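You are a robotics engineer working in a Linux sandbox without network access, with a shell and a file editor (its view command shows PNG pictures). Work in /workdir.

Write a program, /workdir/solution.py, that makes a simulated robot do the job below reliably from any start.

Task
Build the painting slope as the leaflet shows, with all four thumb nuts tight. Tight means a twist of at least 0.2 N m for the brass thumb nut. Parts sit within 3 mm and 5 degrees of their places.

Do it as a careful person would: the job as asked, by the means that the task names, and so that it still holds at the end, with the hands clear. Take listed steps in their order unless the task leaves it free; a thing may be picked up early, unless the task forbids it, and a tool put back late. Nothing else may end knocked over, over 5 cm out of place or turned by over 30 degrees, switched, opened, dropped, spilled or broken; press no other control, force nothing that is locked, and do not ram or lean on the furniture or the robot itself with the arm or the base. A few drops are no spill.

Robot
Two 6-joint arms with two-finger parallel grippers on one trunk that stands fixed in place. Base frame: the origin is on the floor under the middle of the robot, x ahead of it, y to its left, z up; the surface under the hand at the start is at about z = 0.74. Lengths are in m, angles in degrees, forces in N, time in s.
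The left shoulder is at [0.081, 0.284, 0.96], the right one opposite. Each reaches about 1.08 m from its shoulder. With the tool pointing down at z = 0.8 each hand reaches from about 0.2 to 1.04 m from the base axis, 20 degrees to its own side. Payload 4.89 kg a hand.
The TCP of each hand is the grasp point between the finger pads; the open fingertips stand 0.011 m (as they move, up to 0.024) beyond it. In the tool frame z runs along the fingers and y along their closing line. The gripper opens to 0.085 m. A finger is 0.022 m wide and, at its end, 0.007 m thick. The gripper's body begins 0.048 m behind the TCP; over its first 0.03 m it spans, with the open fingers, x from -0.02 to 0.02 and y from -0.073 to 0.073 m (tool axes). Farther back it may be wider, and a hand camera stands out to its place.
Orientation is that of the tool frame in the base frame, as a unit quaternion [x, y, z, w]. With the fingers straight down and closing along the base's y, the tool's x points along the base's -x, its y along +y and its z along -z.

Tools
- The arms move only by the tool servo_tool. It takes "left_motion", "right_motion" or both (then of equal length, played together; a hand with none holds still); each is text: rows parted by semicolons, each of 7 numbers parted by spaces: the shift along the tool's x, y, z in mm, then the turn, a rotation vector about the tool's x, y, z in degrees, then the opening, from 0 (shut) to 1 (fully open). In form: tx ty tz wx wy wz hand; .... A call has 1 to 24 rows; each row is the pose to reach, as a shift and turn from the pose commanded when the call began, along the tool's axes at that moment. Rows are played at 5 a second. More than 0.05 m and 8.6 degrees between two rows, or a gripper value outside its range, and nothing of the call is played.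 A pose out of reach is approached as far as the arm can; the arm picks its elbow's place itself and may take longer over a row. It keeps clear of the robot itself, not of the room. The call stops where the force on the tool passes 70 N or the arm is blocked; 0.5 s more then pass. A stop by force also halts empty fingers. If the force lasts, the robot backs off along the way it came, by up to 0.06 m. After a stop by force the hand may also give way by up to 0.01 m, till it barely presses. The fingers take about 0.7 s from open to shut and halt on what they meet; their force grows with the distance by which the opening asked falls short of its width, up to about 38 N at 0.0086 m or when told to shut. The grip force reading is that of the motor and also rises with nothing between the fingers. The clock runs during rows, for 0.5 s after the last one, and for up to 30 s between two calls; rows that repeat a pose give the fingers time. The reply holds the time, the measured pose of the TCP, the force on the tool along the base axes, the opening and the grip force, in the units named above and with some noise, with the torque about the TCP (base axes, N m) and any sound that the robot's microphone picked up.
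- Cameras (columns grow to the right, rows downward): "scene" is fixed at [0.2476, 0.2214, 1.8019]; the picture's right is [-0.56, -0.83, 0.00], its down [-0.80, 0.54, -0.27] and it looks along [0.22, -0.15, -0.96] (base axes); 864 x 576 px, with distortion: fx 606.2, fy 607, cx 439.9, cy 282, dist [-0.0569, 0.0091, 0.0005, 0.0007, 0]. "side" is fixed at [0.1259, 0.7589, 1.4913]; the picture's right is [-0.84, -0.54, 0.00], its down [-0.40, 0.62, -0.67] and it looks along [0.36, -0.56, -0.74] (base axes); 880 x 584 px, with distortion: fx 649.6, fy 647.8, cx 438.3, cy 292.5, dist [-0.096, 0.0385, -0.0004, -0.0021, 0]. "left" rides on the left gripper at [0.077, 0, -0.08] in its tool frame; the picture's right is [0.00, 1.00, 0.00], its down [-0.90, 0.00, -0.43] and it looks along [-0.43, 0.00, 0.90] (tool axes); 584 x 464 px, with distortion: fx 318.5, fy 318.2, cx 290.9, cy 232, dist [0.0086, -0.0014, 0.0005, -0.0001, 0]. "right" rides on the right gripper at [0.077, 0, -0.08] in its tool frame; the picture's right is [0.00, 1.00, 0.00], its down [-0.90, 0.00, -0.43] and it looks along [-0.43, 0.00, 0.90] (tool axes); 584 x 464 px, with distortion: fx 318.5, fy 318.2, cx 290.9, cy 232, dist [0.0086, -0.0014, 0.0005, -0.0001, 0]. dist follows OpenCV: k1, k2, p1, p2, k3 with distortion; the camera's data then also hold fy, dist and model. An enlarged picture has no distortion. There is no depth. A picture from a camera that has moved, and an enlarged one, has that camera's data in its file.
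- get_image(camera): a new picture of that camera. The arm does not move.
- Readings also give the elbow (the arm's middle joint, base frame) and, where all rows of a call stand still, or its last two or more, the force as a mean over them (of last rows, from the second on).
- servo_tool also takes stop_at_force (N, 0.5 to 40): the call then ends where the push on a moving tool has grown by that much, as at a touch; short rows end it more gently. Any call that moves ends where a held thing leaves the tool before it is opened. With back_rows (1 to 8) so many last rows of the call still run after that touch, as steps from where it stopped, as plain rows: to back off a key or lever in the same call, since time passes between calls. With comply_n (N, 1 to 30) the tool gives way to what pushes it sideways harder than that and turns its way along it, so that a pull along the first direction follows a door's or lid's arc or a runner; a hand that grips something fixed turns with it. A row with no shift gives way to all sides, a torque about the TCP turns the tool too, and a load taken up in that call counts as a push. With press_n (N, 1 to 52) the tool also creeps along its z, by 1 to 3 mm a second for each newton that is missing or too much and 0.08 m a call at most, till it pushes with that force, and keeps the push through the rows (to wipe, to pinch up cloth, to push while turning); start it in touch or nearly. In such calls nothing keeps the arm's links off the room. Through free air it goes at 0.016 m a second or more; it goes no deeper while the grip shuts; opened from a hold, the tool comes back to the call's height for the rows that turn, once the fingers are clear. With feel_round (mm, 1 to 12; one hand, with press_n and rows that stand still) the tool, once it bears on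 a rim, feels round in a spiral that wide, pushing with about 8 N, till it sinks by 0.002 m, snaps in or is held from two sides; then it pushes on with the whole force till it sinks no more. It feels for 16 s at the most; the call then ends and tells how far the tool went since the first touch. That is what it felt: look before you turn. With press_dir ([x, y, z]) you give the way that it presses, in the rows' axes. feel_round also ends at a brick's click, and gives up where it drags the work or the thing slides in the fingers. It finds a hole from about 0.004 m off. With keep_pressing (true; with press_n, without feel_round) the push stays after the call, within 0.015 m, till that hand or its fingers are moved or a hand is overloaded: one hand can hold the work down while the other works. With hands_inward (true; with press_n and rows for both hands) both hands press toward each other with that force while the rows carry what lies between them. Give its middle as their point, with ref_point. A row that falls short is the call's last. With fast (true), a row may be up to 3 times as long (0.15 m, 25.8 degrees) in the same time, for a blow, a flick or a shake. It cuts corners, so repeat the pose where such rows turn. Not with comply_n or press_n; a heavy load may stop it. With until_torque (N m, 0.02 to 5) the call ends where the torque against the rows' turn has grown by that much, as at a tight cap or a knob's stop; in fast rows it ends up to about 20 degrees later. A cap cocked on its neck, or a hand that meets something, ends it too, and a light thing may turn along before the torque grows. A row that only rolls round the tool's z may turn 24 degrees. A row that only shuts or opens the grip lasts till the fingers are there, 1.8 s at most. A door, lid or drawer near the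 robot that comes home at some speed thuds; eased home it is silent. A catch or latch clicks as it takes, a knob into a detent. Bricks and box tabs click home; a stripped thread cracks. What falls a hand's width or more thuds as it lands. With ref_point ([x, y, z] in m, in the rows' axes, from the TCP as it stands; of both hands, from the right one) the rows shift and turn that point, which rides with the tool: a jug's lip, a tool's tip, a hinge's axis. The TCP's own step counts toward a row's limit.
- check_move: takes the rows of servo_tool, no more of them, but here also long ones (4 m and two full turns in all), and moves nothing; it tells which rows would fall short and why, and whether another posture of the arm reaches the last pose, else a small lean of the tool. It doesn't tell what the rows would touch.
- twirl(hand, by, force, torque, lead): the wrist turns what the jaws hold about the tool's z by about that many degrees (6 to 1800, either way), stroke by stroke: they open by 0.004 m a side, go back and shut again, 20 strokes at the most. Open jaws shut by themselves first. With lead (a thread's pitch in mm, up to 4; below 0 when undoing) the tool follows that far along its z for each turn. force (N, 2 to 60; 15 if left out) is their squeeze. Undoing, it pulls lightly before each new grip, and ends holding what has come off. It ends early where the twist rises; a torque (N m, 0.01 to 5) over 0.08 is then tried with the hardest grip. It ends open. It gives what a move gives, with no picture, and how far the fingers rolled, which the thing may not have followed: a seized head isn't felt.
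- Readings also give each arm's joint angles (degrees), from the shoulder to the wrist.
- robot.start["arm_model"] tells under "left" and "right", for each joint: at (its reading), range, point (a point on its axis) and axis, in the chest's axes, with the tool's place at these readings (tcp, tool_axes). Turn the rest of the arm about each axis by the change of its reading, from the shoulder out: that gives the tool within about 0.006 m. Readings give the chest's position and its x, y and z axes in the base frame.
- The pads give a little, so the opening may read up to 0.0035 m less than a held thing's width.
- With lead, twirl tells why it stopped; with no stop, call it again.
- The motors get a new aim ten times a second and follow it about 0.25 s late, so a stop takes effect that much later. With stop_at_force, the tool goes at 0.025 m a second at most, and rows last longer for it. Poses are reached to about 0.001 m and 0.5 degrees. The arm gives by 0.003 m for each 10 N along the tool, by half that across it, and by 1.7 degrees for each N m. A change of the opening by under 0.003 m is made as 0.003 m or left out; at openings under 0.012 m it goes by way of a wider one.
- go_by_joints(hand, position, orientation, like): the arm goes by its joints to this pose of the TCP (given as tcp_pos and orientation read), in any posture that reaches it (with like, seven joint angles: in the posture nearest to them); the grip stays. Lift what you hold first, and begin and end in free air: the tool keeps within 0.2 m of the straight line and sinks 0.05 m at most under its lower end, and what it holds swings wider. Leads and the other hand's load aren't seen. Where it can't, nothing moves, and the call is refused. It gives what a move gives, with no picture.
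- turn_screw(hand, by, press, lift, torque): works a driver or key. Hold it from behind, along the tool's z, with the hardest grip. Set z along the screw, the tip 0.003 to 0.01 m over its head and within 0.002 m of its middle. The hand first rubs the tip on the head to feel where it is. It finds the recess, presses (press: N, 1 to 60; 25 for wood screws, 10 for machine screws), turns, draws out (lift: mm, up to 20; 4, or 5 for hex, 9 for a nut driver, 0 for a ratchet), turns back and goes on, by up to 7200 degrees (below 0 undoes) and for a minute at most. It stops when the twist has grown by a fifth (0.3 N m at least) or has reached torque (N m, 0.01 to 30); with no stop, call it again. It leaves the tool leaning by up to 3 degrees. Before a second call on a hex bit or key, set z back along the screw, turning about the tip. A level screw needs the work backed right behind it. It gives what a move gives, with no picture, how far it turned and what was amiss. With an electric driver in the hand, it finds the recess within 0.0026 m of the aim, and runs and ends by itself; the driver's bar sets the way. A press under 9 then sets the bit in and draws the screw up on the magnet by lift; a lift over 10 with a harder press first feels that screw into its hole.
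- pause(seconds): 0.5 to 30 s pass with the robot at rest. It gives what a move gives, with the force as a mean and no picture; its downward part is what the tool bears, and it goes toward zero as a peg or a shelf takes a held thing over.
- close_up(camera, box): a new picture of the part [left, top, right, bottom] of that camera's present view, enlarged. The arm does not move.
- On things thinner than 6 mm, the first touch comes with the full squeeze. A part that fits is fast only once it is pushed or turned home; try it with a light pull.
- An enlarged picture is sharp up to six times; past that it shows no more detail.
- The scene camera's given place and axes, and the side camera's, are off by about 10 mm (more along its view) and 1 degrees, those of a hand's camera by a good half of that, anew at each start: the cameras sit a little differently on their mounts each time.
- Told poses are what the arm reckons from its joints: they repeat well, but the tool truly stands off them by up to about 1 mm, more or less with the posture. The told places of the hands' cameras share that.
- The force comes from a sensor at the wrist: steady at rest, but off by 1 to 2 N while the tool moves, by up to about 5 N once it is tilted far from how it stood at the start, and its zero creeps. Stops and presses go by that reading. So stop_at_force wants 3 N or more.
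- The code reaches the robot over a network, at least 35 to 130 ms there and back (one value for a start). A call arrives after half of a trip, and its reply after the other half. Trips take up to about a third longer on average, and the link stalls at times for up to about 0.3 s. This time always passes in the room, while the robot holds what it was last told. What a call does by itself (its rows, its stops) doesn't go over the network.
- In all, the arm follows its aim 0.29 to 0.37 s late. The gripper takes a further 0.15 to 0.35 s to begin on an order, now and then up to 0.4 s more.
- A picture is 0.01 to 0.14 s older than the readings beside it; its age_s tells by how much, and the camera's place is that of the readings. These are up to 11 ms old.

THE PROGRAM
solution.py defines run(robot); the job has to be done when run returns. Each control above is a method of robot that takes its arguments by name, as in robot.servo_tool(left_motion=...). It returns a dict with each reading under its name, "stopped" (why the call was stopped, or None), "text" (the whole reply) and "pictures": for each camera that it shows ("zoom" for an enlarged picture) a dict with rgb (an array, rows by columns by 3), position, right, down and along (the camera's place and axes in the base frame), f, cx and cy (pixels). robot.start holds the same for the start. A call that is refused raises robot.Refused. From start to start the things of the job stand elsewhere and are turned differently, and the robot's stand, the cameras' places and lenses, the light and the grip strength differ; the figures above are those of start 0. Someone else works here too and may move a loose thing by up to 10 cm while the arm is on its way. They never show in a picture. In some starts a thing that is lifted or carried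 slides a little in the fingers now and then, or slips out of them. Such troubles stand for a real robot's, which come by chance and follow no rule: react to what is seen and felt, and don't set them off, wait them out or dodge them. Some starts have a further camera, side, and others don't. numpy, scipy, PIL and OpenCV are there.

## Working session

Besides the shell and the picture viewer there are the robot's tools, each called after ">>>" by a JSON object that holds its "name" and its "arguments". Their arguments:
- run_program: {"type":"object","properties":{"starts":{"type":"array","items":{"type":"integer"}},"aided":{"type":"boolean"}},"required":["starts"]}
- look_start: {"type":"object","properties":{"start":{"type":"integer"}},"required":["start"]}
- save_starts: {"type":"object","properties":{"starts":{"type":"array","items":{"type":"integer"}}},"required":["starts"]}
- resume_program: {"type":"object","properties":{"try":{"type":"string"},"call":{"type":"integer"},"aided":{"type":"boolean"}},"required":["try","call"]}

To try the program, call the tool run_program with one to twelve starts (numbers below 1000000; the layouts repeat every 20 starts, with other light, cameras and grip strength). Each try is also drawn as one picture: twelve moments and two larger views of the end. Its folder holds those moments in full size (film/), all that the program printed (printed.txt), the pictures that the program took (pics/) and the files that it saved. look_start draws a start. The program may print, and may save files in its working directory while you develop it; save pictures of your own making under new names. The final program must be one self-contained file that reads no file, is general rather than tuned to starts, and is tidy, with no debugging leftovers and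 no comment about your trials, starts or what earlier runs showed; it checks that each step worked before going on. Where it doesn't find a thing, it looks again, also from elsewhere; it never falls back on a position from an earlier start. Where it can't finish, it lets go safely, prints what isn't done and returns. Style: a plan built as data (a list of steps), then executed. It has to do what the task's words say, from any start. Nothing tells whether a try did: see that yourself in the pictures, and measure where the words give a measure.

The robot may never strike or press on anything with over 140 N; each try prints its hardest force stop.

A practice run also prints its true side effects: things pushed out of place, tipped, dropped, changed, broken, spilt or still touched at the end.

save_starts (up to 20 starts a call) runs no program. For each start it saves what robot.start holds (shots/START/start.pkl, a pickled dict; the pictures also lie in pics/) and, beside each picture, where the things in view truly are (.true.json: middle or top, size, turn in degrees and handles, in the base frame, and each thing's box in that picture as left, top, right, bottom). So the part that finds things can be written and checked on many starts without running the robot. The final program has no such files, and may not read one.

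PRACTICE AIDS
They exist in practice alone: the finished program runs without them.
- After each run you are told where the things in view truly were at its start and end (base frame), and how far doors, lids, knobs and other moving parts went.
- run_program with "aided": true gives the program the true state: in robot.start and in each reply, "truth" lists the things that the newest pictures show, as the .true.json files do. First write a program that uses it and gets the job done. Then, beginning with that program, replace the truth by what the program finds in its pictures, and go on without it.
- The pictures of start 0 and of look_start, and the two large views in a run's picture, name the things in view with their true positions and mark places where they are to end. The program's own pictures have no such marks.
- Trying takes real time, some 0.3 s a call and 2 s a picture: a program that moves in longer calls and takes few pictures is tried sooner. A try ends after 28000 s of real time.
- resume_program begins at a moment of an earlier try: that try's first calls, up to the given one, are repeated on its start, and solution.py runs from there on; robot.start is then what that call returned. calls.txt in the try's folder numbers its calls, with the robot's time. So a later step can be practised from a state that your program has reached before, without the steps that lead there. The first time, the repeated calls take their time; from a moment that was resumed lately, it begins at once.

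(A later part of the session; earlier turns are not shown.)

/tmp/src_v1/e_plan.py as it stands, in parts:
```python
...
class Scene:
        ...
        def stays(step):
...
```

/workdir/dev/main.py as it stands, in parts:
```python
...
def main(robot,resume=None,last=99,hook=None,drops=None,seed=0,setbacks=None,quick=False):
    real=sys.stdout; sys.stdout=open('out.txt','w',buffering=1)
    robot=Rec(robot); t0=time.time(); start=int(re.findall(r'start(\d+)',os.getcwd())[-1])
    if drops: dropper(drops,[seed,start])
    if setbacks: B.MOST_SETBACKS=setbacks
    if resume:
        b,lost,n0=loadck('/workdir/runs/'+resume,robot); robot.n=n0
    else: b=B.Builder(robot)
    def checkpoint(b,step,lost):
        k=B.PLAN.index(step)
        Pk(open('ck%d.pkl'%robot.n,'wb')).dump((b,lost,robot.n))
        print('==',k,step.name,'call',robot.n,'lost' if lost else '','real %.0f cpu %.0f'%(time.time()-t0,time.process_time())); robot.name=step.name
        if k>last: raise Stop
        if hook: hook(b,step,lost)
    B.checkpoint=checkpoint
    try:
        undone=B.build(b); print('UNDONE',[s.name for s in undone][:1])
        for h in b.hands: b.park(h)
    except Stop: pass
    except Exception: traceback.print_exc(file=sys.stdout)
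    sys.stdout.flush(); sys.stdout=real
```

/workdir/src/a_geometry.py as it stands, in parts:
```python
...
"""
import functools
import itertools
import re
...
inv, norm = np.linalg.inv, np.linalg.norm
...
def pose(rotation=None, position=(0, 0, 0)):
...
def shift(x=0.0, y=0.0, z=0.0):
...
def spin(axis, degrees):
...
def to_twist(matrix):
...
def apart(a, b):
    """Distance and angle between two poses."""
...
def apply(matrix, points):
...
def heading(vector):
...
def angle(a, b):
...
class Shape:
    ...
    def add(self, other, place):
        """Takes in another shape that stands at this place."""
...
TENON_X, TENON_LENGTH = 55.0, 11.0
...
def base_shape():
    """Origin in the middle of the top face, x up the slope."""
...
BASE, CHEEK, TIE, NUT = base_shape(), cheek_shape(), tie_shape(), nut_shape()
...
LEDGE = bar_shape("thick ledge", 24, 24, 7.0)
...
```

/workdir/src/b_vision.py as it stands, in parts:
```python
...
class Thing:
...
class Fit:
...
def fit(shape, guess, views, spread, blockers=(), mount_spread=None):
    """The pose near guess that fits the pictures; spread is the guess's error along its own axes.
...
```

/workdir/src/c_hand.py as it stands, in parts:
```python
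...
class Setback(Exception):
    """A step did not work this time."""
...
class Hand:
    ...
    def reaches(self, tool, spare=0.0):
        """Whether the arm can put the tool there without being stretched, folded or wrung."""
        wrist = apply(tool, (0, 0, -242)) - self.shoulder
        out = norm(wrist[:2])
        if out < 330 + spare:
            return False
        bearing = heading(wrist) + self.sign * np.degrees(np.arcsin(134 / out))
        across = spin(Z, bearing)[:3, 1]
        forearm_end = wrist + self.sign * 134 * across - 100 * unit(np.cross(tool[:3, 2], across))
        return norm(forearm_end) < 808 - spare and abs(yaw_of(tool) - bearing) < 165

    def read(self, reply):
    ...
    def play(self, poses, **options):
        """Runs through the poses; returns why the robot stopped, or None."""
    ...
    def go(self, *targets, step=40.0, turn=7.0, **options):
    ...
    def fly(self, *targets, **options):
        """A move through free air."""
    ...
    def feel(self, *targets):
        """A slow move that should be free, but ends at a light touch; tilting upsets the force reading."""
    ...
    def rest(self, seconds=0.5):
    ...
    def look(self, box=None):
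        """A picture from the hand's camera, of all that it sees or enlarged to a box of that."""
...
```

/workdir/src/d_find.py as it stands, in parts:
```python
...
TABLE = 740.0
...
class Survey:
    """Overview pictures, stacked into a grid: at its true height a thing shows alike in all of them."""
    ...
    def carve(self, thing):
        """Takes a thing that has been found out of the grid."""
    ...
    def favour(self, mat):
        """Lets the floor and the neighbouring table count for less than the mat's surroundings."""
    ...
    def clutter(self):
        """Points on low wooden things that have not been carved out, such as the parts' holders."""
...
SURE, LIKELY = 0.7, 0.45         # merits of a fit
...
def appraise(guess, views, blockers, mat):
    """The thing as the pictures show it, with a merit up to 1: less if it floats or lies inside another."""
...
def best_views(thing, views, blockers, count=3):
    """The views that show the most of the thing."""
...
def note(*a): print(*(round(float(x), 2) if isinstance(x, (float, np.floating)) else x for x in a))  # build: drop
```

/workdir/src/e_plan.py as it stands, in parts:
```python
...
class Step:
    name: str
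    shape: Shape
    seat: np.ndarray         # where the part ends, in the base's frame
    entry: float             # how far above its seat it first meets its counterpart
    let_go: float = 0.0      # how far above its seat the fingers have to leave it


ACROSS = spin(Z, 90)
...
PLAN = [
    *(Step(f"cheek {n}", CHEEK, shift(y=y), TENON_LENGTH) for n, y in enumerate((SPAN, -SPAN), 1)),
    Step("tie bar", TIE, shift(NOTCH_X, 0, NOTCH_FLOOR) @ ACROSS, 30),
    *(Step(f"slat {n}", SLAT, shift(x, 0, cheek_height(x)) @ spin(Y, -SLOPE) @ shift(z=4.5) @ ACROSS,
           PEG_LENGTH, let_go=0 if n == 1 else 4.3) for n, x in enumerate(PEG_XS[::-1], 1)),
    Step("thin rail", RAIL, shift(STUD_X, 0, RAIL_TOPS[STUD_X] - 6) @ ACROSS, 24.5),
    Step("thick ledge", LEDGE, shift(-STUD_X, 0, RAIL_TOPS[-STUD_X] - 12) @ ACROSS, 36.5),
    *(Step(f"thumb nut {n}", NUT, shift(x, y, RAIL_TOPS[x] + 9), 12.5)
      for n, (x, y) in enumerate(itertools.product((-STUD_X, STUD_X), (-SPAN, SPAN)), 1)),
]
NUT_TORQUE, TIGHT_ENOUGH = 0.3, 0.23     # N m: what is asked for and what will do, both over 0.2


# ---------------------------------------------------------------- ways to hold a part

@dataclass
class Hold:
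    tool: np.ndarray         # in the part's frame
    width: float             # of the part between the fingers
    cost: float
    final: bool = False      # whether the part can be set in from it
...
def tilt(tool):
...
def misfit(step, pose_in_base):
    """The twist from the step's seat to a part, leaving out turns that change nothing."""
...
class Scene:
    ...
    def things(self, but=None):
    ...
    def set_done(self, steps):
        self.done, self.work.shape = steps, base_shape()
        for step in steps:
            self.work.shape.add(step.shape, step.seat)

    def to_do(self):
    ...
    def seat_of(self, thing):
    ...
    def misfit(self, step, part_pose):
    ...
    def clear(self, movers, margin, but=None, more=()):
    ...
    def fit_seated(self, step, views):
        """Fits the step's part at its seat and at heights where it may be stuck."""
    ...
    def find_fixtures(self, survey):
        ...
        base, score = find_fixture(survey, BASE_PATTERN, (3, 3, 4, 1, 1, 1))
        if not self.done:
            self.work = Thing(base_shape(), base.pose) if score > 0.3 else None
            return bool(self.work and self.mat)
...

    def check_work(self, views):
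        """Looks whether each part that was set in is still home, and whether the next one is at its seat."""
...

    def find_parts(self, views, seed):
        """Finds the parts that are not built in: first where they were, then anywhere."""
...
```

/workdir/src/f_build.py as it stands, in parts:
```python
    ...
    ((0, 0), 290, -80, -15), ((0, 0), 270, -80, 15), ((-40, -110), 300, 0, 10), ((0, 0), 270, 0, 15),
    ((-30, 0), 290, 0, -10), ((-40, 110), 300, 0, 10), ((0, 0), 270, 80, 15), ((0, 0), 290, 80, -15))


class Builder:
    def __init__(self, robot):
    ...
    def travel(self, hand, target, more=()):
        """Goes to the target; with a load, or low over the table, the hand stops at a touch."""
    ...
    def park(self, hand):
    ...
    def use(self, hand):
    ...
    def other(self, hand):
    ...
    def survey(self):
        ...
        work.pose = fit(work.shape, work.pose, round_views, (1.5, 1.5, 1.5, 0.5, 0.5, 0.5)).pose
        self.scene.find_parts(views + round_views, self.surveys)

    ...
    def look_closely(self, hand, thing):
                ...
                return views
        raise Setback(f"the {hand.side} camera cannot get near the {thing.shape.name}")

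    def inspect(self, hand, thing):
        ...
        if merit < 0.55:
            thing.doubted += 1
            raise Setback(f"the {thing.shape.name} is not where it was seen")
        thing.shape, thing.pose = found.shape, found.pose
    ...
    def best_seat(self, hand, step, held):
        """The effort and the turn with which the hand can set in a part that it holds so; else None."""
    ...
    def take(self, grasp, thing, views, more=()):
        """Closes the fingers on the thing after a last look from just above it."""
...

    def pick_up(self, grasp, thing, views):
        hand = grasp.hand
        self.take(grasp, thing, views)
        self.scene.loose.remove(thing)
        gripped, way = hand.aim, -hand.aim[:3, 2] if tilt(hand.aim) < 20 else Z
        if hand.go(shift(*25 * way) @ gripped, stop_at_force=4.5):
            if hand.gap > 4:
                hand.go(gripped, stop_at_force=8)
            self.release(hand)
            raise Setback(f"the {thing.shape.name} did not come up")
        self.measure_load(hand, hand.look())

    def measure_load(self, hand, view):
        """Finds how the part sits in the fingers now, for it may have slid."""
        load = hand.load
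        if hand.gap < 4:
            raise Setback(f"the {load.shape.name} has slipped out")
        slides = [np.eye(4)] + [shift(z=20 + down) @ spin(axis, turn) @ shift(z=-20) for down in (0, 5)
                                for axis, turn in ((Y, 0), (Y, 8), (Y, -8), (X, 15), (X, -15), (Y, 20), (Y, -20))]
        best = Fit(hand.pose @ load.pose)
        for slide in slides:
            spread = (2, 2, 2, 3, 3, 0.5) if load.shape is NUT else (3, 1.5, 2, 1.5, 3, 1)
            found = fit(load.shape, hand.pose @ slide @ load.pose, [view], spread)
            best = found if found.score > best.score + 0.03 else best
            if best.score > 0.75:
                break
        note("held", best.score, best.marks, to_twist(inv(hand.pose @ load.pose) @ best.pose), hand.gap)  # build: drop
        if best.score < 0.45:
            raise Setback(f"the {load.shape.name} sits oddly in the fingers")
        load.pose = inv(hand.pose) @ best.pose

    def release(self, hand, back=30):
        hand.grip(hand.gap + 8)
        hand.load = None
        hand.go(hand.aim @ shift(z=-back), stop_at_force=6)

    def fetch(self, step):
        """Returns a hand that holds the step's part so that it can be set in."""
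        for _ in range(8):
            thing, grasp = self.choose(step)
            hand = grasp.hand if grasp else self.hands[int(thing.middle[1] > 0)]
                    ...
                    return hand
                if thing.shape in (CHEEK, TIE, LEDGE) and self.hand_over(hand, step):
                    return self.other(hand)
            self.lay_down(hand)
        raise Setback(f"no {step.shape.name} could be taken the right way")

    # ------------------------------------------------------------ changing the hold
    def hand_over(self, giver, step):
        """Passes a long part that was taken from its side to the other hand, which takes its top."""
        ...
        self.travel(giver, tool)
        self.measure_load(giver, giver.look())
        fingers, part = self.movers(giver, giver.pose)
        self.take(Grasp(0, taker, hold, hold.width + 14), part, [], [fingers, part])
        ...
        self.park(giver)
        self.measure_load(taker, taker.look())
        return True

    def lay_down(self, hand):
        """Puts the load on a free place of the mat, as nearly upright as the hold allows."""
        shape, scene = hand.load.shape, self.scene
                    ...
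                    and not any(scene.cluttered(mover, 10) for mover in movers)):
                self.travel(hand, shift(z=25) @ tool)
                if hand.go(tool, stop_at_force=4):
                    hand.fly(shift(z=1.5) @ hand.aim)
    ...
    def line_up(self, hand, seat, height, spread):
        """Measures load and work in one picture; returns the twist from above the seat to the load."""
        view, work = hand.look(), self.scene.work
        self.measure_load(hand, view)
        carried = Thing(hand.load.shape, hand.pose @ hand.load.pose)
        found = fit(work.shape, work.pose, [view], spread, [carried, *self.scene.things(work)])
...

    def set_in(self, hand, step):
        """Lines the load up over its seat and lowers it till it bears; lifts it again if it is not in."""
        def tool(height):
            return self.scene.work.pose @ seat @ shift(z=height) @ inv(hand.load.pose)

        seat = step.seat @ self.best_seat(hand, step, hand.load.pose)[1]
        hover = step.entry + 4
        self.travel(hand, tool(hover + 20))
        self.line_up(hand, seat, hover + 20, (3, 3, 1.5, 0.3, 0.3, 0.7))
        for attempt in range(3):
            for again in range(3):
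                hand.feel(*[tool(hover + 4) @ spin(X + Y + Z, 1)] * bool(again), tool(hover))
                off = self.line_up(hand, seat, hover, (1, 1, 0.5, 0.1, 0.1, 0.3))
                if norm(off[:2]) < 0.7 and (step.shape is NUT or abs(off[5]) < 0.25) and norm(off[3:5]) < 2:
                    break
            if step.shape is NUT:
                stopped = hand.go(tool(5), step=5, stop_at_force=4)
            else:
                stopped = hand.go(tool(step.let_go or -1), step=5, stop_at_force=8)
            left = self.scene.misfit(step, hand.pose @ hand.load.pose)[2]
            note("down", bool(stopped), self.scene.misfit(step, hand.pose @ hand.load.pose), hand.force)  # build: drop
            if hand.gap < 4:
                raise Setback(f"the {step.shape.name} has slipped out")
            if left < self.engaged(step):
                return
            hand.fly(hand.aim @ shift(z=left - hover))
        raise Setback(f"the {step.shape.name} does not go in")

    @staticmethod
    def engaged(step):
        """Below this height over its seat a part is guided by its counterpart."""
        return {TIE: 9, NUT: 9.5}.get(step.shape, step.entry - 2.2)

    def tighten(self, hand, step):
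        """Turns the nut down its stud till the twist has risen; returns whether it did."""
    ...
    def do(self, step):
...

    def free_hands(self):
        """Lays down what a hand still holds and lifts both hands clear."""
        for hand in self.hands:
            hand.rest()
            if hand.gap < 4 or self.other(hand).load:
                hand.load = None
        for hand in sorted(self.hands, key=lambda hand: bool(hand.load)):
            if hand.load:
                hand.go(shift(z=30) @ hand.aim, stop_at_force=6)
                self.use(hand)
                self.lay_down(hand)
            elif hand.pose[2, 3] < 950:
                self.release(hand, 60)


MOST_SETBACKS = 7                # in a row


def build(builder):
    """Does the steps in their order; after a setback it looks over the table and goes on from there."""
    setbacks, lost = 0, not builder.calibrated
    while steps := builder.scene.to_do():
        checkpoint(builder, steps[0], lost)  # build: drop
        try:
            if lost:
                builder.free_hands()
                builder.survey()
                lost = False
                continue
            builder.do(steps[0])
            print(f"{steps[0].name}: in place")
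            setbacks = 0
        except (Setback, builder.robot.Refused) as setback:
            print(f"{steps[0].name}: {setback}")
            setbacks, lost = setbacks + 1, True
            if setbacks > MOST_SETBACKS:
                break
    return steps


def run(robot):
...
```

```bash
cd /workdir; cp -r src /tmp/src_v2; python - <<'E'
import re
def sub(f,a,b):
    s=open(f).read(); assert s.count(a)==1,(f,a,s.count(a)); open(f,'w').write(s.replace(a,b))
A,C,E,F='src/a_geometry.py','src/c_hand.py','src/e_plan.py','src/f_build.py'
sub(A,"import functools\n","import contextlib\nimport functools\n")
sub(C,'''        wrist = apply(tool, (0, 0, -242)) - self.shoulder
        out = norm(wrist[:2])
        if out < 330 + spare:
            return False
''','''        wrist = apply(tool, (0, 0, -242)) - self.shoulder
        out, from_other_arm = norm(wrist[:2]), norm(wrist[:2] + (0, 2 * self.shoulder[1]))
        if out < 330 + spare or from_other_arm < 255 + spare:
            return False
''')
# scene
s=open(E).read()
i=s.index("    def check_work(self, views):")
s=s[:i]+'''    def stays(self, step, views):
        """Whether a part that was set in is still home, as far as it can be seen."""
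        blockers = [Thing(assembly(other for other in self.done if other is not step), self.work.pose), *self.loose]
        part = Thing(step.shape, self.seat(step))
        found = fit(step.shape, part.pose, best_views(part, views, blockers, 4), (0.5, 0.5, 0.5, 0.5, 0.3, 0.3), blockers)
        note("  stays", step.name, found.score, found.count)  # build: drop
        return found.score > 0.55 or found.count < 60

    def find_loose(self, views, seed):
        """Finds the parts that are not built in: at their seats, where they were, or anywhere."""
        self.loose = [thing for thing in self.loose if not self.seat_of(thing)]
        for step in PLAN[:max(map(PLAN.index, self.done), default=-1) + 2]:
            if step not in self.done:
                found = self.fit_seated(step, best_views(Thing(step.shape, self.seat(step)), views, self.things(), 4))
                self.loose[:0] = [Thing(step.shape, found.pose)] * bool(found.score > 0.65)
        wanted = [step.shape for step in self.to_do()]
        for thing in list(self.loose):
            others = self.things(thing)
            found, merit = appraise(thing, best_views(thing, views, others), others, self.mat)
            if thing.shape in wanted and (self.seat_of(thing) or merit > SURE and not thing.doubted):
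                wanted.remove(thing.shape)
                thing.pose = found.pose
            else:
                self.loose.remove(thing)
        survey = Survey(views, [self.mat, *self.things()], seed)
        survey.favour(self.mat)
        for thing in self.things():
            survey.carve(thing)
        self.loose += find_parts(survey, wanted, self.things(), self.mat)
        self.clutter = survey.clutter()
        for thing in self.loose: note("  loose", thing.shape.name, thing.middle, angle(thing.pose[:3, 2], Z), heading(thing.pose[:3, 0]))  # build: drop

    def take_stock(self, views, seed):
        """Finds the loose parts, and takes back the steps whose parts have come off."""
        self.find_loose(views, seed)
        staying = [step for step in self.done if self.stays(step, views)]
        if staying != self.done:
            self.set_done(staying)
            self.find_loose(views, seed)
'''
open(E,'w').write(s)
sub(E,'''        self.done, self.work.shape = steps, base_shape()
        for step in steps:
            self.work.shape.add(step.shape, step.seat)
''','''        self.done, self.work.shape = steps, assembly(steps)
''')
sub(E,'''both over 0.2

''','''both over 0.2


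def assembly(steps):
    shape = base_shape()
    for step in steps:
        shape.add(step.shape, step.seat)
    return shape

''')
sub(E,"Thing(base_shape(), base.pose) if","Thing(BASE, base.pose) if")
sub(F,"self.scene.find_parts(views + round_views, self.surveys)","self.scene.take_stock(views + round_views, self.surveys)")
sub(F,'''        raise Setback(f"the {hand.side} camera cannot get near''','''        thing.doubted += 1
        raise Setback(f"the {hand.side} camera cannot get near''')
s=open(F).read()
i=s.index("    def pick_up(self"); j=s.index("    def release(self")
s=s[:i]+'''    def pick_up(self, grasp, thing, views):
        """Takes the thing and lifts it a little; puts it back if it sticks or slides in the fingers."""
        hand = grasp.hand
        self.take(grasp, thing, views)
        self.scene.loose.remove(thing)
        gripped, held = hand.aim, hand.load.pose
        way = -gripped[:3, 2] if tilt(gripped) < 20 else Z
        if (hand.go(shift(*25 * way) @ gripped, stop_at_force=4.5) or not self.measure_load(hand, hand.look())
                or apart(held, hand.load.pose)[0] > 8):
            if hand.gap > 4:
                hand.go(gripped, stop_at_force=6)
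            self.release(hand)
            raise Setback(f"the {thing.shape.name} did not come up")

    def measure_load(self, hand, view):
        """Finds how the part sits in the fingers now, for it may have slid or swung; returns whether it could."""
        load, fall = hand.load, -hand.pose[2, :3] * (1, 0, 1)
        if hand.gap < 4:
            return False
        spread = (2, 2, 2, 4, 4, 0.5) if load.shape is NUT else (3, 1.5, 2, 1.5, 3, 1)
        best = Fit(hand.pose @ load.pose)
        for slide, swing in SLIDES:
            guess = hand.pose @ shift(*slide * fall + 20 * Z) @ spin(Y, swing) @ shift(z=-20) @ load.pose
            found = fit(load.shape, guess, [view], spread)
            best = found if found.score > best.score + 0.03 and found.count > 25 else best
            if best.score > 0.72:
                break
        note("held", best.score, best.marks, to_twist(inv(hand.pose @ load.pose) @ best.pose), hand.gap, best.count)  # build: drop
        if best.score > 0.6:
            load.pose = inv(hand.pose) @ best.pose
        return best.score > 0.6

    def check_load(self, hand):
        """Measures the load, which has to be there; returns the picture."""
        view = hand.look()
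        if not self.measure_load(hand, view):
            raise Setback(f"the {hand.load.shape.name} has slipped")
        return view

'''+s[j:]
open(F,'w').write(s)
sub(F,"        self.measure_load(giver, giver.look())\n","        self.check_load(giver)\n")
sub(F,"        self.measure_load(taker, taker.look())\n","        self.check_load(taker)\n")
sub(F,'''        view, work = hand.look(), self.scene.work
        self.measure_load(hand, view)
''','''        view, work = self.check_load(hand), self.scene.work
''')
sub(F,'''((0, 0), 290, 80, -15))
''','''((0, 0), 290, 80, -15))
SLIDES = sorted(itertools.product(range(0, 30, 5), (0, 8, -8, 18, -18, 30, -30, 45, -45)),   # down and round
                key=lambda slide: slide[0] + abs(slide[1]))
''')
sub(F,'''    def lay_down(self, hand):
        """Puts the load on a free place of the mat, as nearly upright as the hold allows."""''','''    def lay_down(self, hand, rise=25):
        """Lowers the load from that height on a free place of the mat, as nearly upright as the hold allows."""''')
sub(F,"self.travel(hand, shift(z=25) @ tool)\n                if hand.go","self.travel(hand, shift(z=rise) @ tool)\n                if hand.go")
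s=open(F).read()
i=s.index("    def set_in(self"); j=s.index("    def tighten(self")
s=s[:i]+'''    def set_in(self, hand, step):
        """Lines the load up over its seat and lowers it; if it bears on a rim, it is felt in."""
        def tool(height):
            target = self.scene.work.pose @ seat @ shift(z=height) @ inv(hand.load.pose)
            if tilt(target) > 40:
                raise Setback(f"the {step.shape.name} has swung round in the fingers")
            return target

        def way_left():
            if hand.gap < 4:
                raise Setback(f"the {step.shape.name} has slipped out")
            note("down", self.scene.misfit(step, hand.pose @ hand.load.pose), hand.force)  # build: drop
            return self.scene.misfit(step, hand.pose @ hand.load.pose)[2]

        seat, hover = step.seat @ self.best_seat(hand, step, hand.load.pose)[1], step.entry + 5
        self.travel(hand, tool(hover + 20))
        self.line_up(hand, seat, hover + 20, (3, 3, 1.5, 0.3, 0.3, 0.7))
        for _ in range(3):
            for again in range(3):
                hand.feel(*[tool(hover + 4) @ spin(X + Y + Z, 1)] * bool(again), tool(hover))
                off = self.line_up(hand, seat, hover, (1, 1, 0.5, 0.1, 0.1, 0.3))
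                if norm(off[:2]) < 0.8 and (step.shape is NUT or abs(off[5]) < 0.25) and norm(off[3:5]) < 2:
                    break
            hand.go(tool(hover - 2), tool(step.lowest), step=5, stop_at_force=4 if step.shape is NUT else 8)
            if step.guided < way_left() < step.entry + 3:
                down = inv(hand.aim)[:3, :3] @ -self.scene.seat(step)[:3, 2]
                hand.play([hand.aim] * 2, press_n=9, feel_round=3, press_dir=down.round(4).tolist())
            if way_left() < step.guided:
                return
            hand.fly(shift(z=hover - way_left()) @ hand.aim)
        raise Setback(f"the {step.shape.name} does not go in")

'''+s[j:]
i=s.index("    def free_hands(self")
s=s[:i]+'''    def free_hands(self):
        """Lays down what a hand still holds and lifts both hands clear."""
        for hand in self.hands:
            hand.rest()
            if hand.gap < 4 or self.other(hand).load:
                hand.load = None
        for hand in sorted(self.hands, key=lambda hand: bool(hand.load)):
            if hand.load:
                hand.go(shift(z=30) @ hand.aim, stop_at_force=6)
                self.use(hand)
                rise = 25 if self.measure_load(hand, hand.look()) else 150     # it may hang far down
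                if hand.gap > 4:
                    hand.feel(shift(z=rise - 20) @ hand.aim)
                    self.lay_down(hand, rise)
            if hand.load or hand.pose[2, 3] < 950:
                self.release(hand, 60)

    def leave(self):
        """Lets go of everything, on whatever is below if need be, and takes both hands away."""
        with contextlib.suppress(Setback, self.robot.Refused):
            self.free_hands()
        for hand in self.hands:
            with contextlib.suppress(Setback, self.robot.Refused):
                if hand.load:
                    hand.go(shift(z=TABLE - hand.aim[2, 3]) @ hand.aim, stop_at_force=4)
                    self.release(hand, 80)
                self.park(hand)


MOST_SETBACKS = 9                # in a row
MOST_TURNS = 120                 # of steps and surveys in all


def build(builder):
    """Does the steps in their order; it surveys the table first, after each setback, and at the end."""
    setbacks, surveyed = 0, False
    surveyed = builder.calibrated and not builder.lost  # build: drop
    for _ in range(MOST_TURNS):
        steps = builder.scene.to_do()
        if surveyed and not steps or setbacks > MOST_SETBACKS:
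            break
        checkpoint(builder, steps, not surveyed)  # build: drop
        try:
            if surveyed:
                builder.do(steps[0])
                print(f"{steps[0].name}: in place")
                setbacks, surveyed = 0, len(steps) > 1
            else:
                builder.free_hands()
                builder.survey()
                surveyed = True
        except (Setback, builder.robot.Refused) as setback:
            print(f"{steps[0].name if steps else 'last check'}: {setback}")
            setbacks, surveyed = setbacks + 1, False


def run(robot):
    builder = Builder(robot)
    build(builder)
    builder.leave()
    undone = [step.name for step in builder.scene.to_do()]
    print("Not done: " + ", ".join(undone) if undone else "The painting slope is built.")
def checkpoint(*a): pass  # build: drop
'''
open(F,'w').write(s)
sub(F,'''                if thing.shape in (CHEEK, TIE, LEDGE) and self.hand_over(hand, step):
                    return self.other(hand)
''','''                if thing.shape in (CHEEK, TIE, LEDGE) and self.hand_over(hand, step):
                    hand = self.other(hand)
                    if self.best_seat(hand, step, hand.load.pose):
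                        return hand
''')
sub(E,'''    entry: float             # how far above its seat it first meets its counterpart
    let_go: float = 0.0      # how far above its seat the fingers have to leave it
''','''    entry: float             # how far above its seat it first meets its counterpart,
    guided: float            # how far above it is surely led by that,
    lowest: float = -1.0     # and how far down the fingers take it
''')
sub(E,"shift(y=y), TENON_LENGTH)","shift(y=y), TENON_LENGTH, 8.5)")
sub(E,"@ ACROSS, 30),","@ ACROSS, 30, 9),")
sub(E,"PEG_LENGTH, let_go=0 if n == 1 else 4.3)","PEG_LENGTH, 5.7, -1 if n == 1 else 4.3)")
sub(E,"@ ACROSS, 24.5),","@ ACROSS, 24.5, 21),")
sub(E,"@ ACROSS, 36.5),","@ ACROSS, 36.5, 33),")
sub(E,"RAIL_TOPS[x] + 9), 12.5)","RAIL_TOPS[x] + 9), 12.5, 9.5, 5)")
D='dev/main.py'
sub(D,'''    def checkpoint(b,step,lost):
        k=B.PLAN.index(step)
''','''    b.lost=bool(resume) and lost
    def checkpoint(b,steps,lost):
        step=steps[0] if steps else B.PLAN[-1]; k=B.PLAN.index(step)
''')
sub(D,'''        undone=B.build(b); print('UNDONE',[s.name for s in undone][:1])
        for h in b.hands: b.park(h)
''','''        B.build(b); b.leave(); print('UNDONE',[s.name for s in b.scene.to_do()][:1])
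''')
E
sed -i "s/(cheek \\\\d|tie bar/(last check|cheek \\\\d|tie bar/" dev/sumr.py; grep -n "last check" dev/sumr.py | head -2
grep -n "let_go\|engaged" src/*.py; python -c "
import sys; sys.path[:0]=['src']; import f_build"
cat > solution.py <<'E'
import sys,os,re
sys.path[:0]=['/workdir/dev','/workdir/src']
from main import main
CK={0:774,1:619,2:692,7:668,16:596}
def run(robot):
    s=int(re.findall(r'start(\d+)',os.getcwd())[-1])
    main(robot,resume='013_start%d/ck%d.pkl'%(s,CK[s]),setbacks=4)
E
for s in 0 1 2 7 16; do tail -1 runs/013_start$s/calls.txt; done
```

```text
9:        elif re.match(r'(last check|cheek \d|tie bar|slat \d|thin rail|thick ledge|thumb nut \d): ',l):
774 1697.8 s get_image
619 1372.3 s get_image
692 1538.4 s get_image
668 1436.3 s get_image
596 1274.7 s get_image
```

```bash
cd /workdir; cat > solution.py <<'E'
import sys
sys.path[:0]=['/workdir/dev','/workdir/src']
from main import main
def run(robot): main(robot,setbacks=4)
E
```

```text
(no output)
```

>>> {"name": "run_program", "arguments": {"starts": [1,2,3,7,13,15,18], "aided": true}}

```text
start 1: the program ran to its end; ended at 3033 s after 1038 calls; force stops 0; side effects: none; picture: runs/015_start1/film.png
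truly, at the start (base frame, m): slope base middle [0.706, 0.096, 0.758], turned 18.0 degrees; sloping cheek middle [0.664, -0.065, 0.793], turned -89.0 degrees; sloping cheek middle [0.665, -0.12, 0.793], turned -89.0 degrees; notched tie bar middle [0.666, -0.17, 0.761], turned 1.0 degrees; beech slat middle [0.649, 0.272, 0.753], turned 1.0 degrees; beech slat middle [0.648, 0.321, 0.753], turned 1.0 degrees; beech slat middle [0.475, 0.314, 0.753], turned -83.0 degrees; beech slat middle [0.646, 0.419, 0.753], turned 1.0 degrees; beech slat middle [0.59, 0.502, 0.749], turned 1.0 degrees; thick ledge middle [0.526, 0.107, 0.761], turned -89.0 degrees; thin rail middle [0.473, 0.03, 0.755], turned -87.0 degrees; brass thumb nut middle [0.517, -0.228, 0.756], turned 91.0 degrees; brass thumb nut middle [0.446, -0.258, 0.752], turned -112.0 degrees; brass thumb nut middle [0.618, -0.231, 0.756], turned 105.0 degrees; brass thumb nut middle [0.737, -0.251, 0.756], turned 45.0 degrees; grey drawing board middle [0.621, 0.114, 0.748], turned -89.0 degrees
truly, at the end (base frame, m): slope base middle [0.705, 0.097, 0.758], turned 18.0 degrees; sloping cheek middle [0.791, 0.125, 0.8], turned -162.0 degrees; sloping cheek middle [0.62, 0.068, 0.8], turned -162.0 degrees; notched tie bar middle [0.71, 0.084, 0.789], turned 18.0 degrees; beech slat middle [0.705, 0.098, 0.805], turned 18.0 degrees; beech slat middle [0.697, 0.123, 0.798], turned 18.0 degrees; beech slat middle [0.721, 0.048, 0.819], turned 18.0 degrees; beech slat middle [0.689, 0.148, 0.791], turned 18.0 degrees; beech slat middle [0.713, 0.073, 0.812], turned 18.0 degrees; thick ledge middle [0.679, 0.175, 0.795], turned 18.0 degrees; thin rail middle [0.73, 0.019, 0.825], turned 18.0 degrees; brass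 thumb nut middle [0.817, 0.047, 0.838], turned 52.0 degrees; brass thumb nut middle [0.765, 0.203, 0.814], turned -110.0 degrees; brass thumb nut middle [0.595, 0.146, 0.814], turned 155.0 degrees; brass thumb nut middle [0.646, -0.01, 0.838], turned 56.0 degrees; clear pane middle [0.605, -0.545, 0.777], turned -90.0 degrees

start 2: the program ran to its end; ended at 1960 s after 511 calls; force stops 0; side effects: none; picture: runs/015_start2/film.png
truly, at the start (base frame, m): slope base middle [0.665, -0.045, 0.758], turned -90.0 degrees; sloping cheek middle [0.65, -0.22, 0.793], turned -90.0 degrees; sloping cheek middle [0.65, -0.275, 0.793], turned -90.0 degrees; notched tie bar middle [0.65, -0.325, 0.761], turned 0.0 degrees; beech slat middle [0.64, 0.118, 0.753], turned 0.0 degrees; beech slat middle [0.64, 0.167, 0.753], turned 0.0 degrees; beech slat middle [0.518, 0.215, 0.753], turned 174.0 degrees; beech slat middle [0.64, 0.265, 0.753], turned 0.0 degrees; beech slat middle [0.64, 0.314, 0.753], turned 0.0 degrees; thick ledge middle [0.515, -0.045, 0.761], turned -90.0 degrees; thin rail middle [0.462, -0.045, 0.755], turned -90.0 degrees; brass thumb nut middle [0.5, -0.38, 0.756], turned 90.0 degrees; brass thumb nut middle [0.443, -0.349, 0.756], turned 51.0 degrees; brass thumb nut middle [0.621, -0.372, 0.756], turned -103.0 degrees; brass thumb nut middle [0.597, -0.43, 0.749], turned -93.0 degrees; clear pane middle [0.689, -0.695, 0.777], turned -90.0 degrees
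truly, at the end (base frame, m): slope base middle [0.665, -0.045, 0.758], turned -91.0 degrees; sloping cheek middle [0.664, -0.135, 0.8], turned -91.0 degrees; sloping cheek middle [0.667, 0.045, 0.8], turned -91.0 degrees; notched tie bar middle [0.679, -0.045, 0.789], turned 89.0 degrees; beech slat middle [0.611, -0.044, 0.791], turned -91.0 degrees; beech slat middle [0.637, -0.045, 0.798], turned -91.0 degrees; beech slat middle [0.716, -0.046, 0.819], turned 89.0 degrees; beech slat middle [0.663, -0.045, 0.805], turned -91.0 degrees; beech slat middle [0.69, -0.046, 0.812], turned -91.0 degrees; thick ledge middle [0.583, -0.044, 0.795], turned -91.0 degrees; thin rail middle [0.747, -0.047, 0.825], turned -91.0 degrees; brass thumb nut middle [0.582, -0.133, 0.814], turned 113.0 degrees; brass thumb nut middle [0.585, 0.046, 0.814], turned 80.0 degrees; brass thumb nut middle [0.746, -0.136, 0.838], turned -78.0 degrees; brass thumb nut middle [0.749, 0.043, 0.838], turned -74.0 degrees; clear pane middle [0.605, -0.695, 0.777], turned -90.0 degrees

start 3: the program ran to its end; ended at 1300 s after 639 calls; force stops 0; side effects: none; picture: runs/015_start3/film.png
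truly, at the start (base frame, m): slope base middle [0.604, 0.018, 0.758], turned 9.0 degrees; sloping cheek middle [0.55, -0.17, 0.793], turned -90.0 degrees; sloping cheek middle [0.55, -0.225, 0.793], turned -90.0 degrees; notched tie bar middle [0.55, -0.275, 0.761], turned 0.0 degrees; beech slat middle [0.54, 0.168, 0.753], turned 0.0 degrees; beech slat middle [0.54, 0.217, 0.753], turned 0.0 degrees; beech slat middle [0.54, 0.266, 0.753], turned 0.0 degrees; beech slat middle [0.54, 0.315, 0.753], turned 0.0 degrees; beech slat middle [0.542, 0.426, 0.744], turned -11.0 degrees; thick ledge middle [0.415, 0.005, 0.761], turned -90.0 degrees; thin rail middle [0.362, 0.005, 0.755], turned -90.0 degrees; brass thumb nut middle [0.4, -0.33, 0.756], turned 90.0 degrees; brass thumb nut middle [0.681, -0.347, 0.756], turned 20.0 degrees; brass thumb nut middle [0.533, -0.358, 0.756], turned 125.0 degrees; brass thumb nut middle [0.63, -0.315, 0.756], turned 65.0 degrees; grey drawing board middle [0.51, 0.01, 0.748], turned -90.0 degrees
truly, at the end (base frame, m): slope base middle [0.604, 0.018, 0.758], turned 9.0 degrees; sloping cheek middle [0.516, 0.004, 0.802], turned -171.0 degrees; sloping cheek middle [0.694, 0.031, 0.799], turned -171.0 degrees; notched tie bar middle [0.607, 0.004, 0.789], turned 9.0 degrees; beech slat middle [0.596, 0.071, 0.792], turned 9.0 degrees; beech slat middle [0.605, 0.019, 0.805], turned 9.0 degrees; beech slat middle [0.609, -0.007, 0.812], turned 9.0 degrees; beech slat middle [0.613, -0.033, 0.819], turned 9.0 degrees; beech slat middle [0.601, 0.045, 0.799], turned 9.0 degrees; thick ledge middle [0.415, 0.005, 0.761], turned -90.0 degrees; thin rail middle [0.617, -0.063, 0.838], turned -170.0 degrees; brass thumb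 nut middle [0.4, -0.33, 0.756], turned 90.0 degrees; brass thumb nut middle [0.681, -0.347, 0.756], turned 20.0 degrees; brass thumb nut middle [0.533, -0.358, 0.756], turned 125.0 degrees; brass thumb nut middle [0.63, -0.315, 0.756], turned 65.0 degrees; clear pane middle [0.505, -0.645, 0.777], turned -90.0 degrees

start 7: the program ran to its end; ended at 1710 s after 486 calls; force stops 0; side effects: none; picture: runs/015_start7/film.png
truly, at the start (base frame, m): slope base middle [0.752, -0.018, 0.757], turned 93.0 degrees; sloping cheek middle [0.65, -0.17, 0.793], turned -90.0 degrees; sloping cheek middle [0.65, -0.225, 0.793], turned -90.0 degrees; notched tie bar middle [0.65, -0.275, 0.761], turned 0.0 degrees; beech slat middle [0.64, 0.168, 0.753], turned 0.0 degrees; beech slat middle [0.64, 0.217, 0.753], turned 0.0 degrees; beech slat middle [0.64, 0.266, 0.753], turned 0.0 degrees; beech slat middle [0.64, 0.315, 0.753], turned 0.0 degrees; beech slat middle [0.64, 0.364, 0.753], turned 0.0 degrees; thick ledge middle [0.512, 0.022, 0.761], turned 84.0 degrees; thin rail middle [0.462, 0.005, 0.755], turned -90.0 degrees; brass thumb nut middle [0.5, -0.33, 0.756], turned 90.0 degrees; brass thumb nut middle [0.743, -0.329, 0.756], turned 27.0 degrees; brass thumb nut middle [0.605, -0.368, 0.756], turned 0.0 degrees; brass thumb nut middle [0.795, -0.317, 0.749], turned 89.0 degrees; grey drawing board middle [0.61, 0.01, 0.748], turned -90.0 degrees
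truly, at the end (base frame, m): slope base middle [0.758, -0.016, 0.756], turned 90.0 degrees; sloping cheek middle [0.758, -0.106, 0.799], turned -90.0 degrees; sloping cheek middle [0.759, 0.074, 0.799], turned -90.0 degrees; notched tie bar middle [0.772, -0.017, 0.787], turned 90.0 degrees; beech slat middle [0.704, -0.016, 0.791], turned -90.0 degrees; beech slat middle [0.73, -0.017, 0.797], turned -90.0 degrees; beech slat middle [0.757, -0.017, 0.804], turned -90.0 degrees; beech slat middle [0.783, -0.017, 0.81], turned -90.0 degrees; beech slat middle [0.81, -0.017, 0.817], turned -90.0 degrees; thick ledge middle [0.676, -0.016, 0.795], turned -90.0 degrees; thin rail middle [0.84, -0.017, 0.822], turned -90.0 degrees; brass thumb nut middle [0.676, -0.106, 0.814], turned 113.0 degrees; brass thumb nut middle [0.841, -0.107, 0.835], turned 50.0 degrees; brass thumb nut middle [0.677, 0.074, 0.814], turned 20.0 degrees; brass thumb nut middle [0.842, 0.073, 0.835], turned 98.0 degrees; clear pane middle [0.605, -0.645, 0.777], turned -90.0 degrees

start 13: the program ran to its end; ended at 4004 s after 732 calls; force stops 0; side effects: none; picture: runs/015_start13/film.png
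truly, at the start (base frame, m): slope base middle [0.659, -0.057, 0.758], turned 20.0 degrees; sloping cheek middle [0.6, -0.22, 0.793], turned -90.0 degrees; sloping cheek middle [0.6, -0.275, 0.793], turned -90.0 degrees; notched tie bar middle [0.6, -0.325, 0.761], turned 0.0 degrees; beech slat middle [0.59, 0.118, 0.753], turned 0.0 degrees; beech slat middle [0.664, 0.359, 0.744], turned -179.0 degrees; beech slat middle [0.498, 0.2, 0.753], turned -5.0 degrees; beech slat middle [0.59, 0.265, 0.753], turned 0.0 degrees; beech slat middle [0.59, 0.314, 0.753], turned 0.0 degrees; thick ledge middle [0.465, -0.045, 0.761], turned -90.0 degrees; thin rail middle [0.412, -0.045, 0.755], turned -90.0 degrees; brass thumb nut middle [0.45, -0.38, 0.756], turned 90.0 degrees; brass thumb nut middle [0.678, -0.429, 0.749], turned 19.0 degrees; brass thumb nut middle [0.568, -0.394, 0.756], turned -62.0 degrees; brass thumb nut middle [0.694, -0.37, 0.756], turned 69.0 degrees; grey drawing board middle [0.56, -0.04, 0.748], turned -90.0 degrees
truly, at the end (base frame, m): slope base middle [0.657, -0.057, 0.758], turned 17.0 degrees; sloping cheek middle [0.572, -0.084, 0.8], turned -163.0 degrees; sloping cheek middle [0.743, -0.03, 0.8], turned -163.0 degrees; notched tie bar middle [0.661, -0.07, 0.789], turned 17.0 degrees; beech slat middle [0.65, -0.03, 0.798], turned 17.0 degrees; beech slat middle [0.642, -0.005, 0.791], turned -163.0 degrees; beech slat middle [0.673, -0.105, 0.819], turned 17.0 degrees; beech slat middle [0.658, -0.055, 0.805], turned 17.0 degrees; beech slat middle [0.665, -0.08, 0.812], turned 17.0 degrees; thick ledge middle [0.633, 0.021, 0.795], turned -163.0 degrees; thin rail middle [0.681, -0.135, 0.825], turned -163.0 degrees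; brass thumb nut middle [0.547, -0.006, 0.814], turned 101.0 degrees; brass thumb nut middle [0.768, -0.108, 0.838], turned 48.0 degrees; brass thumb nut middle [0.719, 0.048, 0.814], turned -43.0 degrees; brass thumb nut middle [0.596, -0.162, 0.838], turned 93.0 degrees; clear pane middle [0.555, -0.695, 0.777], turned -90.0 degrees

start 15: the program ran to its end; ended at 873 s after 393 calls; force stops 0; side effects: none; picture: runs/015_start15/film.png
truly, at the start (base frame, m): slope base middle [0.621, 0.057, 0.758], turned -90.0 degrees; sloping cheek middle [0.607, -0.118, 0.793], turned -90.0 degrees; sloping cheek middle [0.607, -0.173, 0.793], turned -90.0 degrees; notched tie bar middle [0.372, -0.331, 0.745], turned 95.0 degrees; beech slat middle [0.595, 0.22, 0.753], turned 0.0 degrees; beech slat middle [0.594, 0.269, 0.753], turned 0.0 degrees; beech slat middle [0.594, 0.318, 0.753], turned 0.0 degrees; beech slat middle [0.594, 0.367, 0.753], turned 0.0 degrees; beech slat middle [0.594, 0.416, 0.753], turned 0.0 degrees; thick ledge middle [0.471, 0.056, 0.761], turned -90.0 degrees; thin rail middle [0.418, 0.056, 0.755], turned -90.0 degrees; brass thumb nut middle [0.458, -0.279, 0.756], turned 90.0 degrees; brass thumb nut middle [0.522, -0.253, 0.756], turned 136.0 degrees; brass thumb nut middle [0.588, -0.278, 0.756], turned 90.0 degrees; brass thumb nut middle [0.63, -0.212, 0.756], turned -163.0 degrees; grey drawing board middle [0.566, 0.062, 0.748], turned -90.0 degrees
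truly, at the end (base frame, m): slope base middle [0.621, 0.057, 0.758], turned -90.0 degrees; sloping cheek middle [0.62, 0.147, 0.8], turned -90.0 degrees; sloping cheek middle [0.621, -0.033, 0.8], turned -90.0 degrees; notched tie bar middle [0.634, 0.057, 0.789], turned -90.0 degrees; beech slat middle [0.595, 0.225, 0.753], turned 0.0 degrees; beech slat middle [0.595, 0.274, 0.753], turned 0.0 degrees; beech slat middle [0.594, 0.321, 0.753], turned 0.0 degrees; beech slat middle [0.594, 0.371, 0.753], turned -2.0 degrees; beech slat middle [0.594, 0.421, 0.753], turned 0.0 degrees; thick ledge middle [0.471, 0.056, 0.761], turned -90.0 degrees; thin rail middle [0.418, 0.056, 0.755], turned -90.0 degrees; brass thumb nut middle [0.458, -0.279, 0.756], turned 90.0 degrees; brass thumb nut middle [0.522, -0.253, 0.756], turned 136.0 degrees; brass thumb nut middle [0.588, -0.278, 0.756], turned 90.0 degrees; brass thumb nut middle [0.63, -0.212, 0.756], turned -163.0 degrees; clear pane middle [0.555, -0.595, 0.777], turned -90.0 degrees

start 18: the program ran to its end; ended at 2346 s after 764 calls; force stops 0; side effects: none; picture: runs/015_start18/film.png
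truly, at the start (base frame, m): slope base middle [0.665, -0.045, 0.758], turned -90.0 degrees; sloping cheek middle [0.65, -0.22, 0.793], turned -90.0 degrees; sloping cheek middle [0.65, -0.275, 0.793], turned -90.0 degrees; notched tie bar middle [0.65, -0.325, 0.761], turned 0.0 degrees; beech slat middle [0.64, 0.118, 0.753], turned 0.0 degrees; beech slat middle [0.64, 0.167, 0.753], turned 0.0 degrees; beech slat middle [0.64, 0.216, 0.753], turned 0.0 degrees; beech slat middle [0.64, 0.265, 0.753], turned 0.0 degrees; beech slat middle [0.579, 0.33, 0.753], turned -166.0 degrees; thick ledge middle [0.515, -0.045, 0.761], turned -90.0 degrees; thin rail middle [0.455, 0.031, 0.755], turned 99.0 degrees; brass thumb nut middle [0.5, -0.38, 0.756], turned 90.0 degrees; brass thumb nut middle [0.425, -0.237, 0.75], turned -83.0 degrees; brass thumb nut middle [0.63, -0.38, 0.756], turned 90.0 degrees; brass thumb nut middle [0.647, -0.43, 0.753], turned 174.0 degrees; grey drawing board middle [0.61, -0.04, 0.748], turned -90.0 degrees
truly, at the end (base frame, m): slope base middle [0.665, -0.045, 0.758], turned -90.0 degrees; sloping cheek middle [0.665, -0.135, 0.8], turned -90.0 degrees; sloping cheek middle [0.665, 0.045, 0.8], turned -90.0 degrees; notched tie bar middle [0.678, -0.045, 0.789], turned 90.0 degrees; beech slat middle [0.637, -0.044, 0.798], turned -90.0 degrees; beech slat middle [0.663, -0.044, 0.805], turned -90.0 degrees; beech slat middle [0.69, -0.044, 0.812], turned -90.0 degrees; beech slat middle [0.611, -0.044, 0.791], turned 90.0 degrees; beech slat middle [0.716, -0.044, 0.819], turned 90.0 degrees; thick ledge middle [0.583, -0.044, 0.795], turned -90.0 degrees; thin rail middle [0.747, -0.045, 0.825], turned 90.0 degrees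; brass thumb nut middle [0.583, -0.135, 0.814], turned 111.0 degrees; brass thumb nut middle [0.583, 0.046, 0.814], turned -71.0 degrees; brass thumb nut middle [0.747, -0.135, 0.838], turned 98.0 degrees; brass thumb nut middle [0.747, 0.045, 0.838], turned 49.0 degrees; clear pane middle [0.605, -0.695, 0.777], turned -90.0 degrees
```

```bash
cd /workdir; python dev/sumr.py 015; grep -h "^twirl" runs/015_start*/out.txt | cut -c1-260 | grep -v "twirl None"; grep -c "twirl None" runs/015_start*/out.txt
```

```text
015_start1 +++[slat 1@129 left arm was stopped: held thing left tool]+[slat 2@205 left arm was stopped: held thing left tool]L[slat 2@256 slat is not where it was seen][slat 2@313 left arm was stopped: held thing left tool]+L[slat 3@388 slat is no longer where it was seen]+L++++[nut 1@622 right arm was stopped: held thing left tool]+[nut 2@701 left arm was stopped: held thing left tool]+[nut 2@756 right arm was stopped: held thing left tool]+L[nut 3@835 nut did not come up]+LL+UNDONE [] | 13 thumb nut 4 call 997 lost real 2815 cpu 411
015_start2 ++++++++++[nut 1@296 nut is no longer where it was seen]++++UNDONE [] | 13 thumb nut 4 call 470 lost real 2003 cpu 103
015_start3 +++++++[slat 5@221 left arm was stopped: held thing left tool]+[thin rail@295 part is not right in its place][thin rail@357 no thin rail could be taken right way][thin rail@441 no thin rail could be taken right way][thin rail@518 no thin rail could be taken right way][thin rail@595 no thin rail could be taken right way]UNDONE ['thin rail'] | 8 thin rail call 595  real 1044 cpu 164
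015_start7 +++++++++++++L+UNDONE [] | 13 thumb nut 4 call 446 lost real 1781 cpu 85
015_start13 +++++++L+++[nut 1@326 part is not right in its place][nut 1@403 nut on stud does not get tight]+[nut 2@481 part is not right in its place]++++UNDONE [] | 13 thumb nut 4 call 688 lost real 4352 cpu 157
015_start15 ++[tie bar@106 left arm was stopped: out of reach]+[slat 1@186 fingers missed slat][slat 1@234 fingers missed slat][slat 1@281 fingers missed slat][slat 1@330 fingers missed slat][slat 1@377 fingers missed slat]UNDONE ['slat 1'] | 3 slat 1 call 377  real 690 cpu 127
015_start18 ++++[slat 2@150 slat did not come up]+++[slat 5@273 slat did not come up]+++++[nut 3@468 right arm was stopped: held thing left tool]+L[nut 4@549 nut did not come up]+[cheek 1@681 no cheek is in sight]+UNDONE [] | 13 thumb nut 4 call 722 lost real 2211 cpu 223
twirl the twist at the wrist rose to the torque asked for [ 1.   -0.39 19.11 -0.05 -0.73 -1.19] 38.5
twirl the twist at the wrist rose to the torque asked for [  0.19   0.62  20.33   0.02   0.07 -25.36] 39.2
twirl the twist at the wrist rose to the torque asked for [ -0.21   0.23  21.31   0.42   0.08 141.05] 39.2
twirl the twist at the wrist rose to the torque asked for [ 0.51 -0.55 18.27  0.18 -0.36 15.75] 38.5
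twirl the twist at the wrist rose to the torque asked for [ 0.21  0.21 20.17  0.09 -0.3  84.93] 39.1
twirl the twist at the wrist rose to the torque asked for [ 0.23  1.07 20.7   0.12 -0.22 39.99] 39.6
twirl the twist at the wrist rose to the torque asked for [-0.26 -0.8  20.34  0.24 -0.01 47.18] 39.1
twirl the twist at the wrist rose to the torque asked for [   2.18   -2.74   20.46   -0.58    0.06 -169.55] 39.6
twirl the twist at the wrist rose to the torque asked for [-0.04 -0.08 21.4  -0.3   0.22 65.38] 39.2
twirl the twist at the wrist rose to the torque asked for [  0.18  -0.28  20.9   -0.03   0.24 -59.78] 38.4
twirl the twist at the wrist rose to the torque asked for [ 0.68 -0.14 21.21 -0.29 -0.24 24.02] 38.4
twirl the twist at the wrist rose to the torque asked for [ -0.13   0.19  19.54   0.02  -0.92 -87.47] 39.2
twirl the twist at the wrist rose to the torque asked for [ -0.57  -1.35  20.99   0.14   0.11 124.65] 39.6
twirl the twist at the wrist rose to the torque asked for [ -0.51   0.98  21.4   -0.11   0.1  -26.44] 39.6
twirl the twist at the wrist rose to the torque asked for [ -0.34  -1.48  21.    -0.26  -0.04 114.44] 38.4
twirl the twist at the wrist rose to the torque asked for [ 0.69  0.04 19.93 -0.12  0.48 26.77] 38.7
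twirl the twist at the wrist rose to the torque asked for [ 0.41 -0.3  21.8  -0.01 -0.1  66.39] 39.3
twirl the twist at the wrist rose to the torque asked for [-0.47  0.12 21.37  0.17 -0.08 29.92] 38.5
twirl the twist at the wrist rose to the torque asked for [ 0.03 -0.55 20.55 -0.06 -0.18 29.53] 38.5
twirl the twist at the wrist rose to the torque asked for [  1.77   1.06  19.24   0.12   0.25 -70.36] 38.5
runs/015_start1/out.txt:5
runs/015_start13/out.txt:31
runs/015_start15/out.txt:0
runs/015_start18/out.txt:7
runs/015_start2/out.txt:9
runs/015_start3/out.txt:0
runs/015_start7/out.txt:7
```

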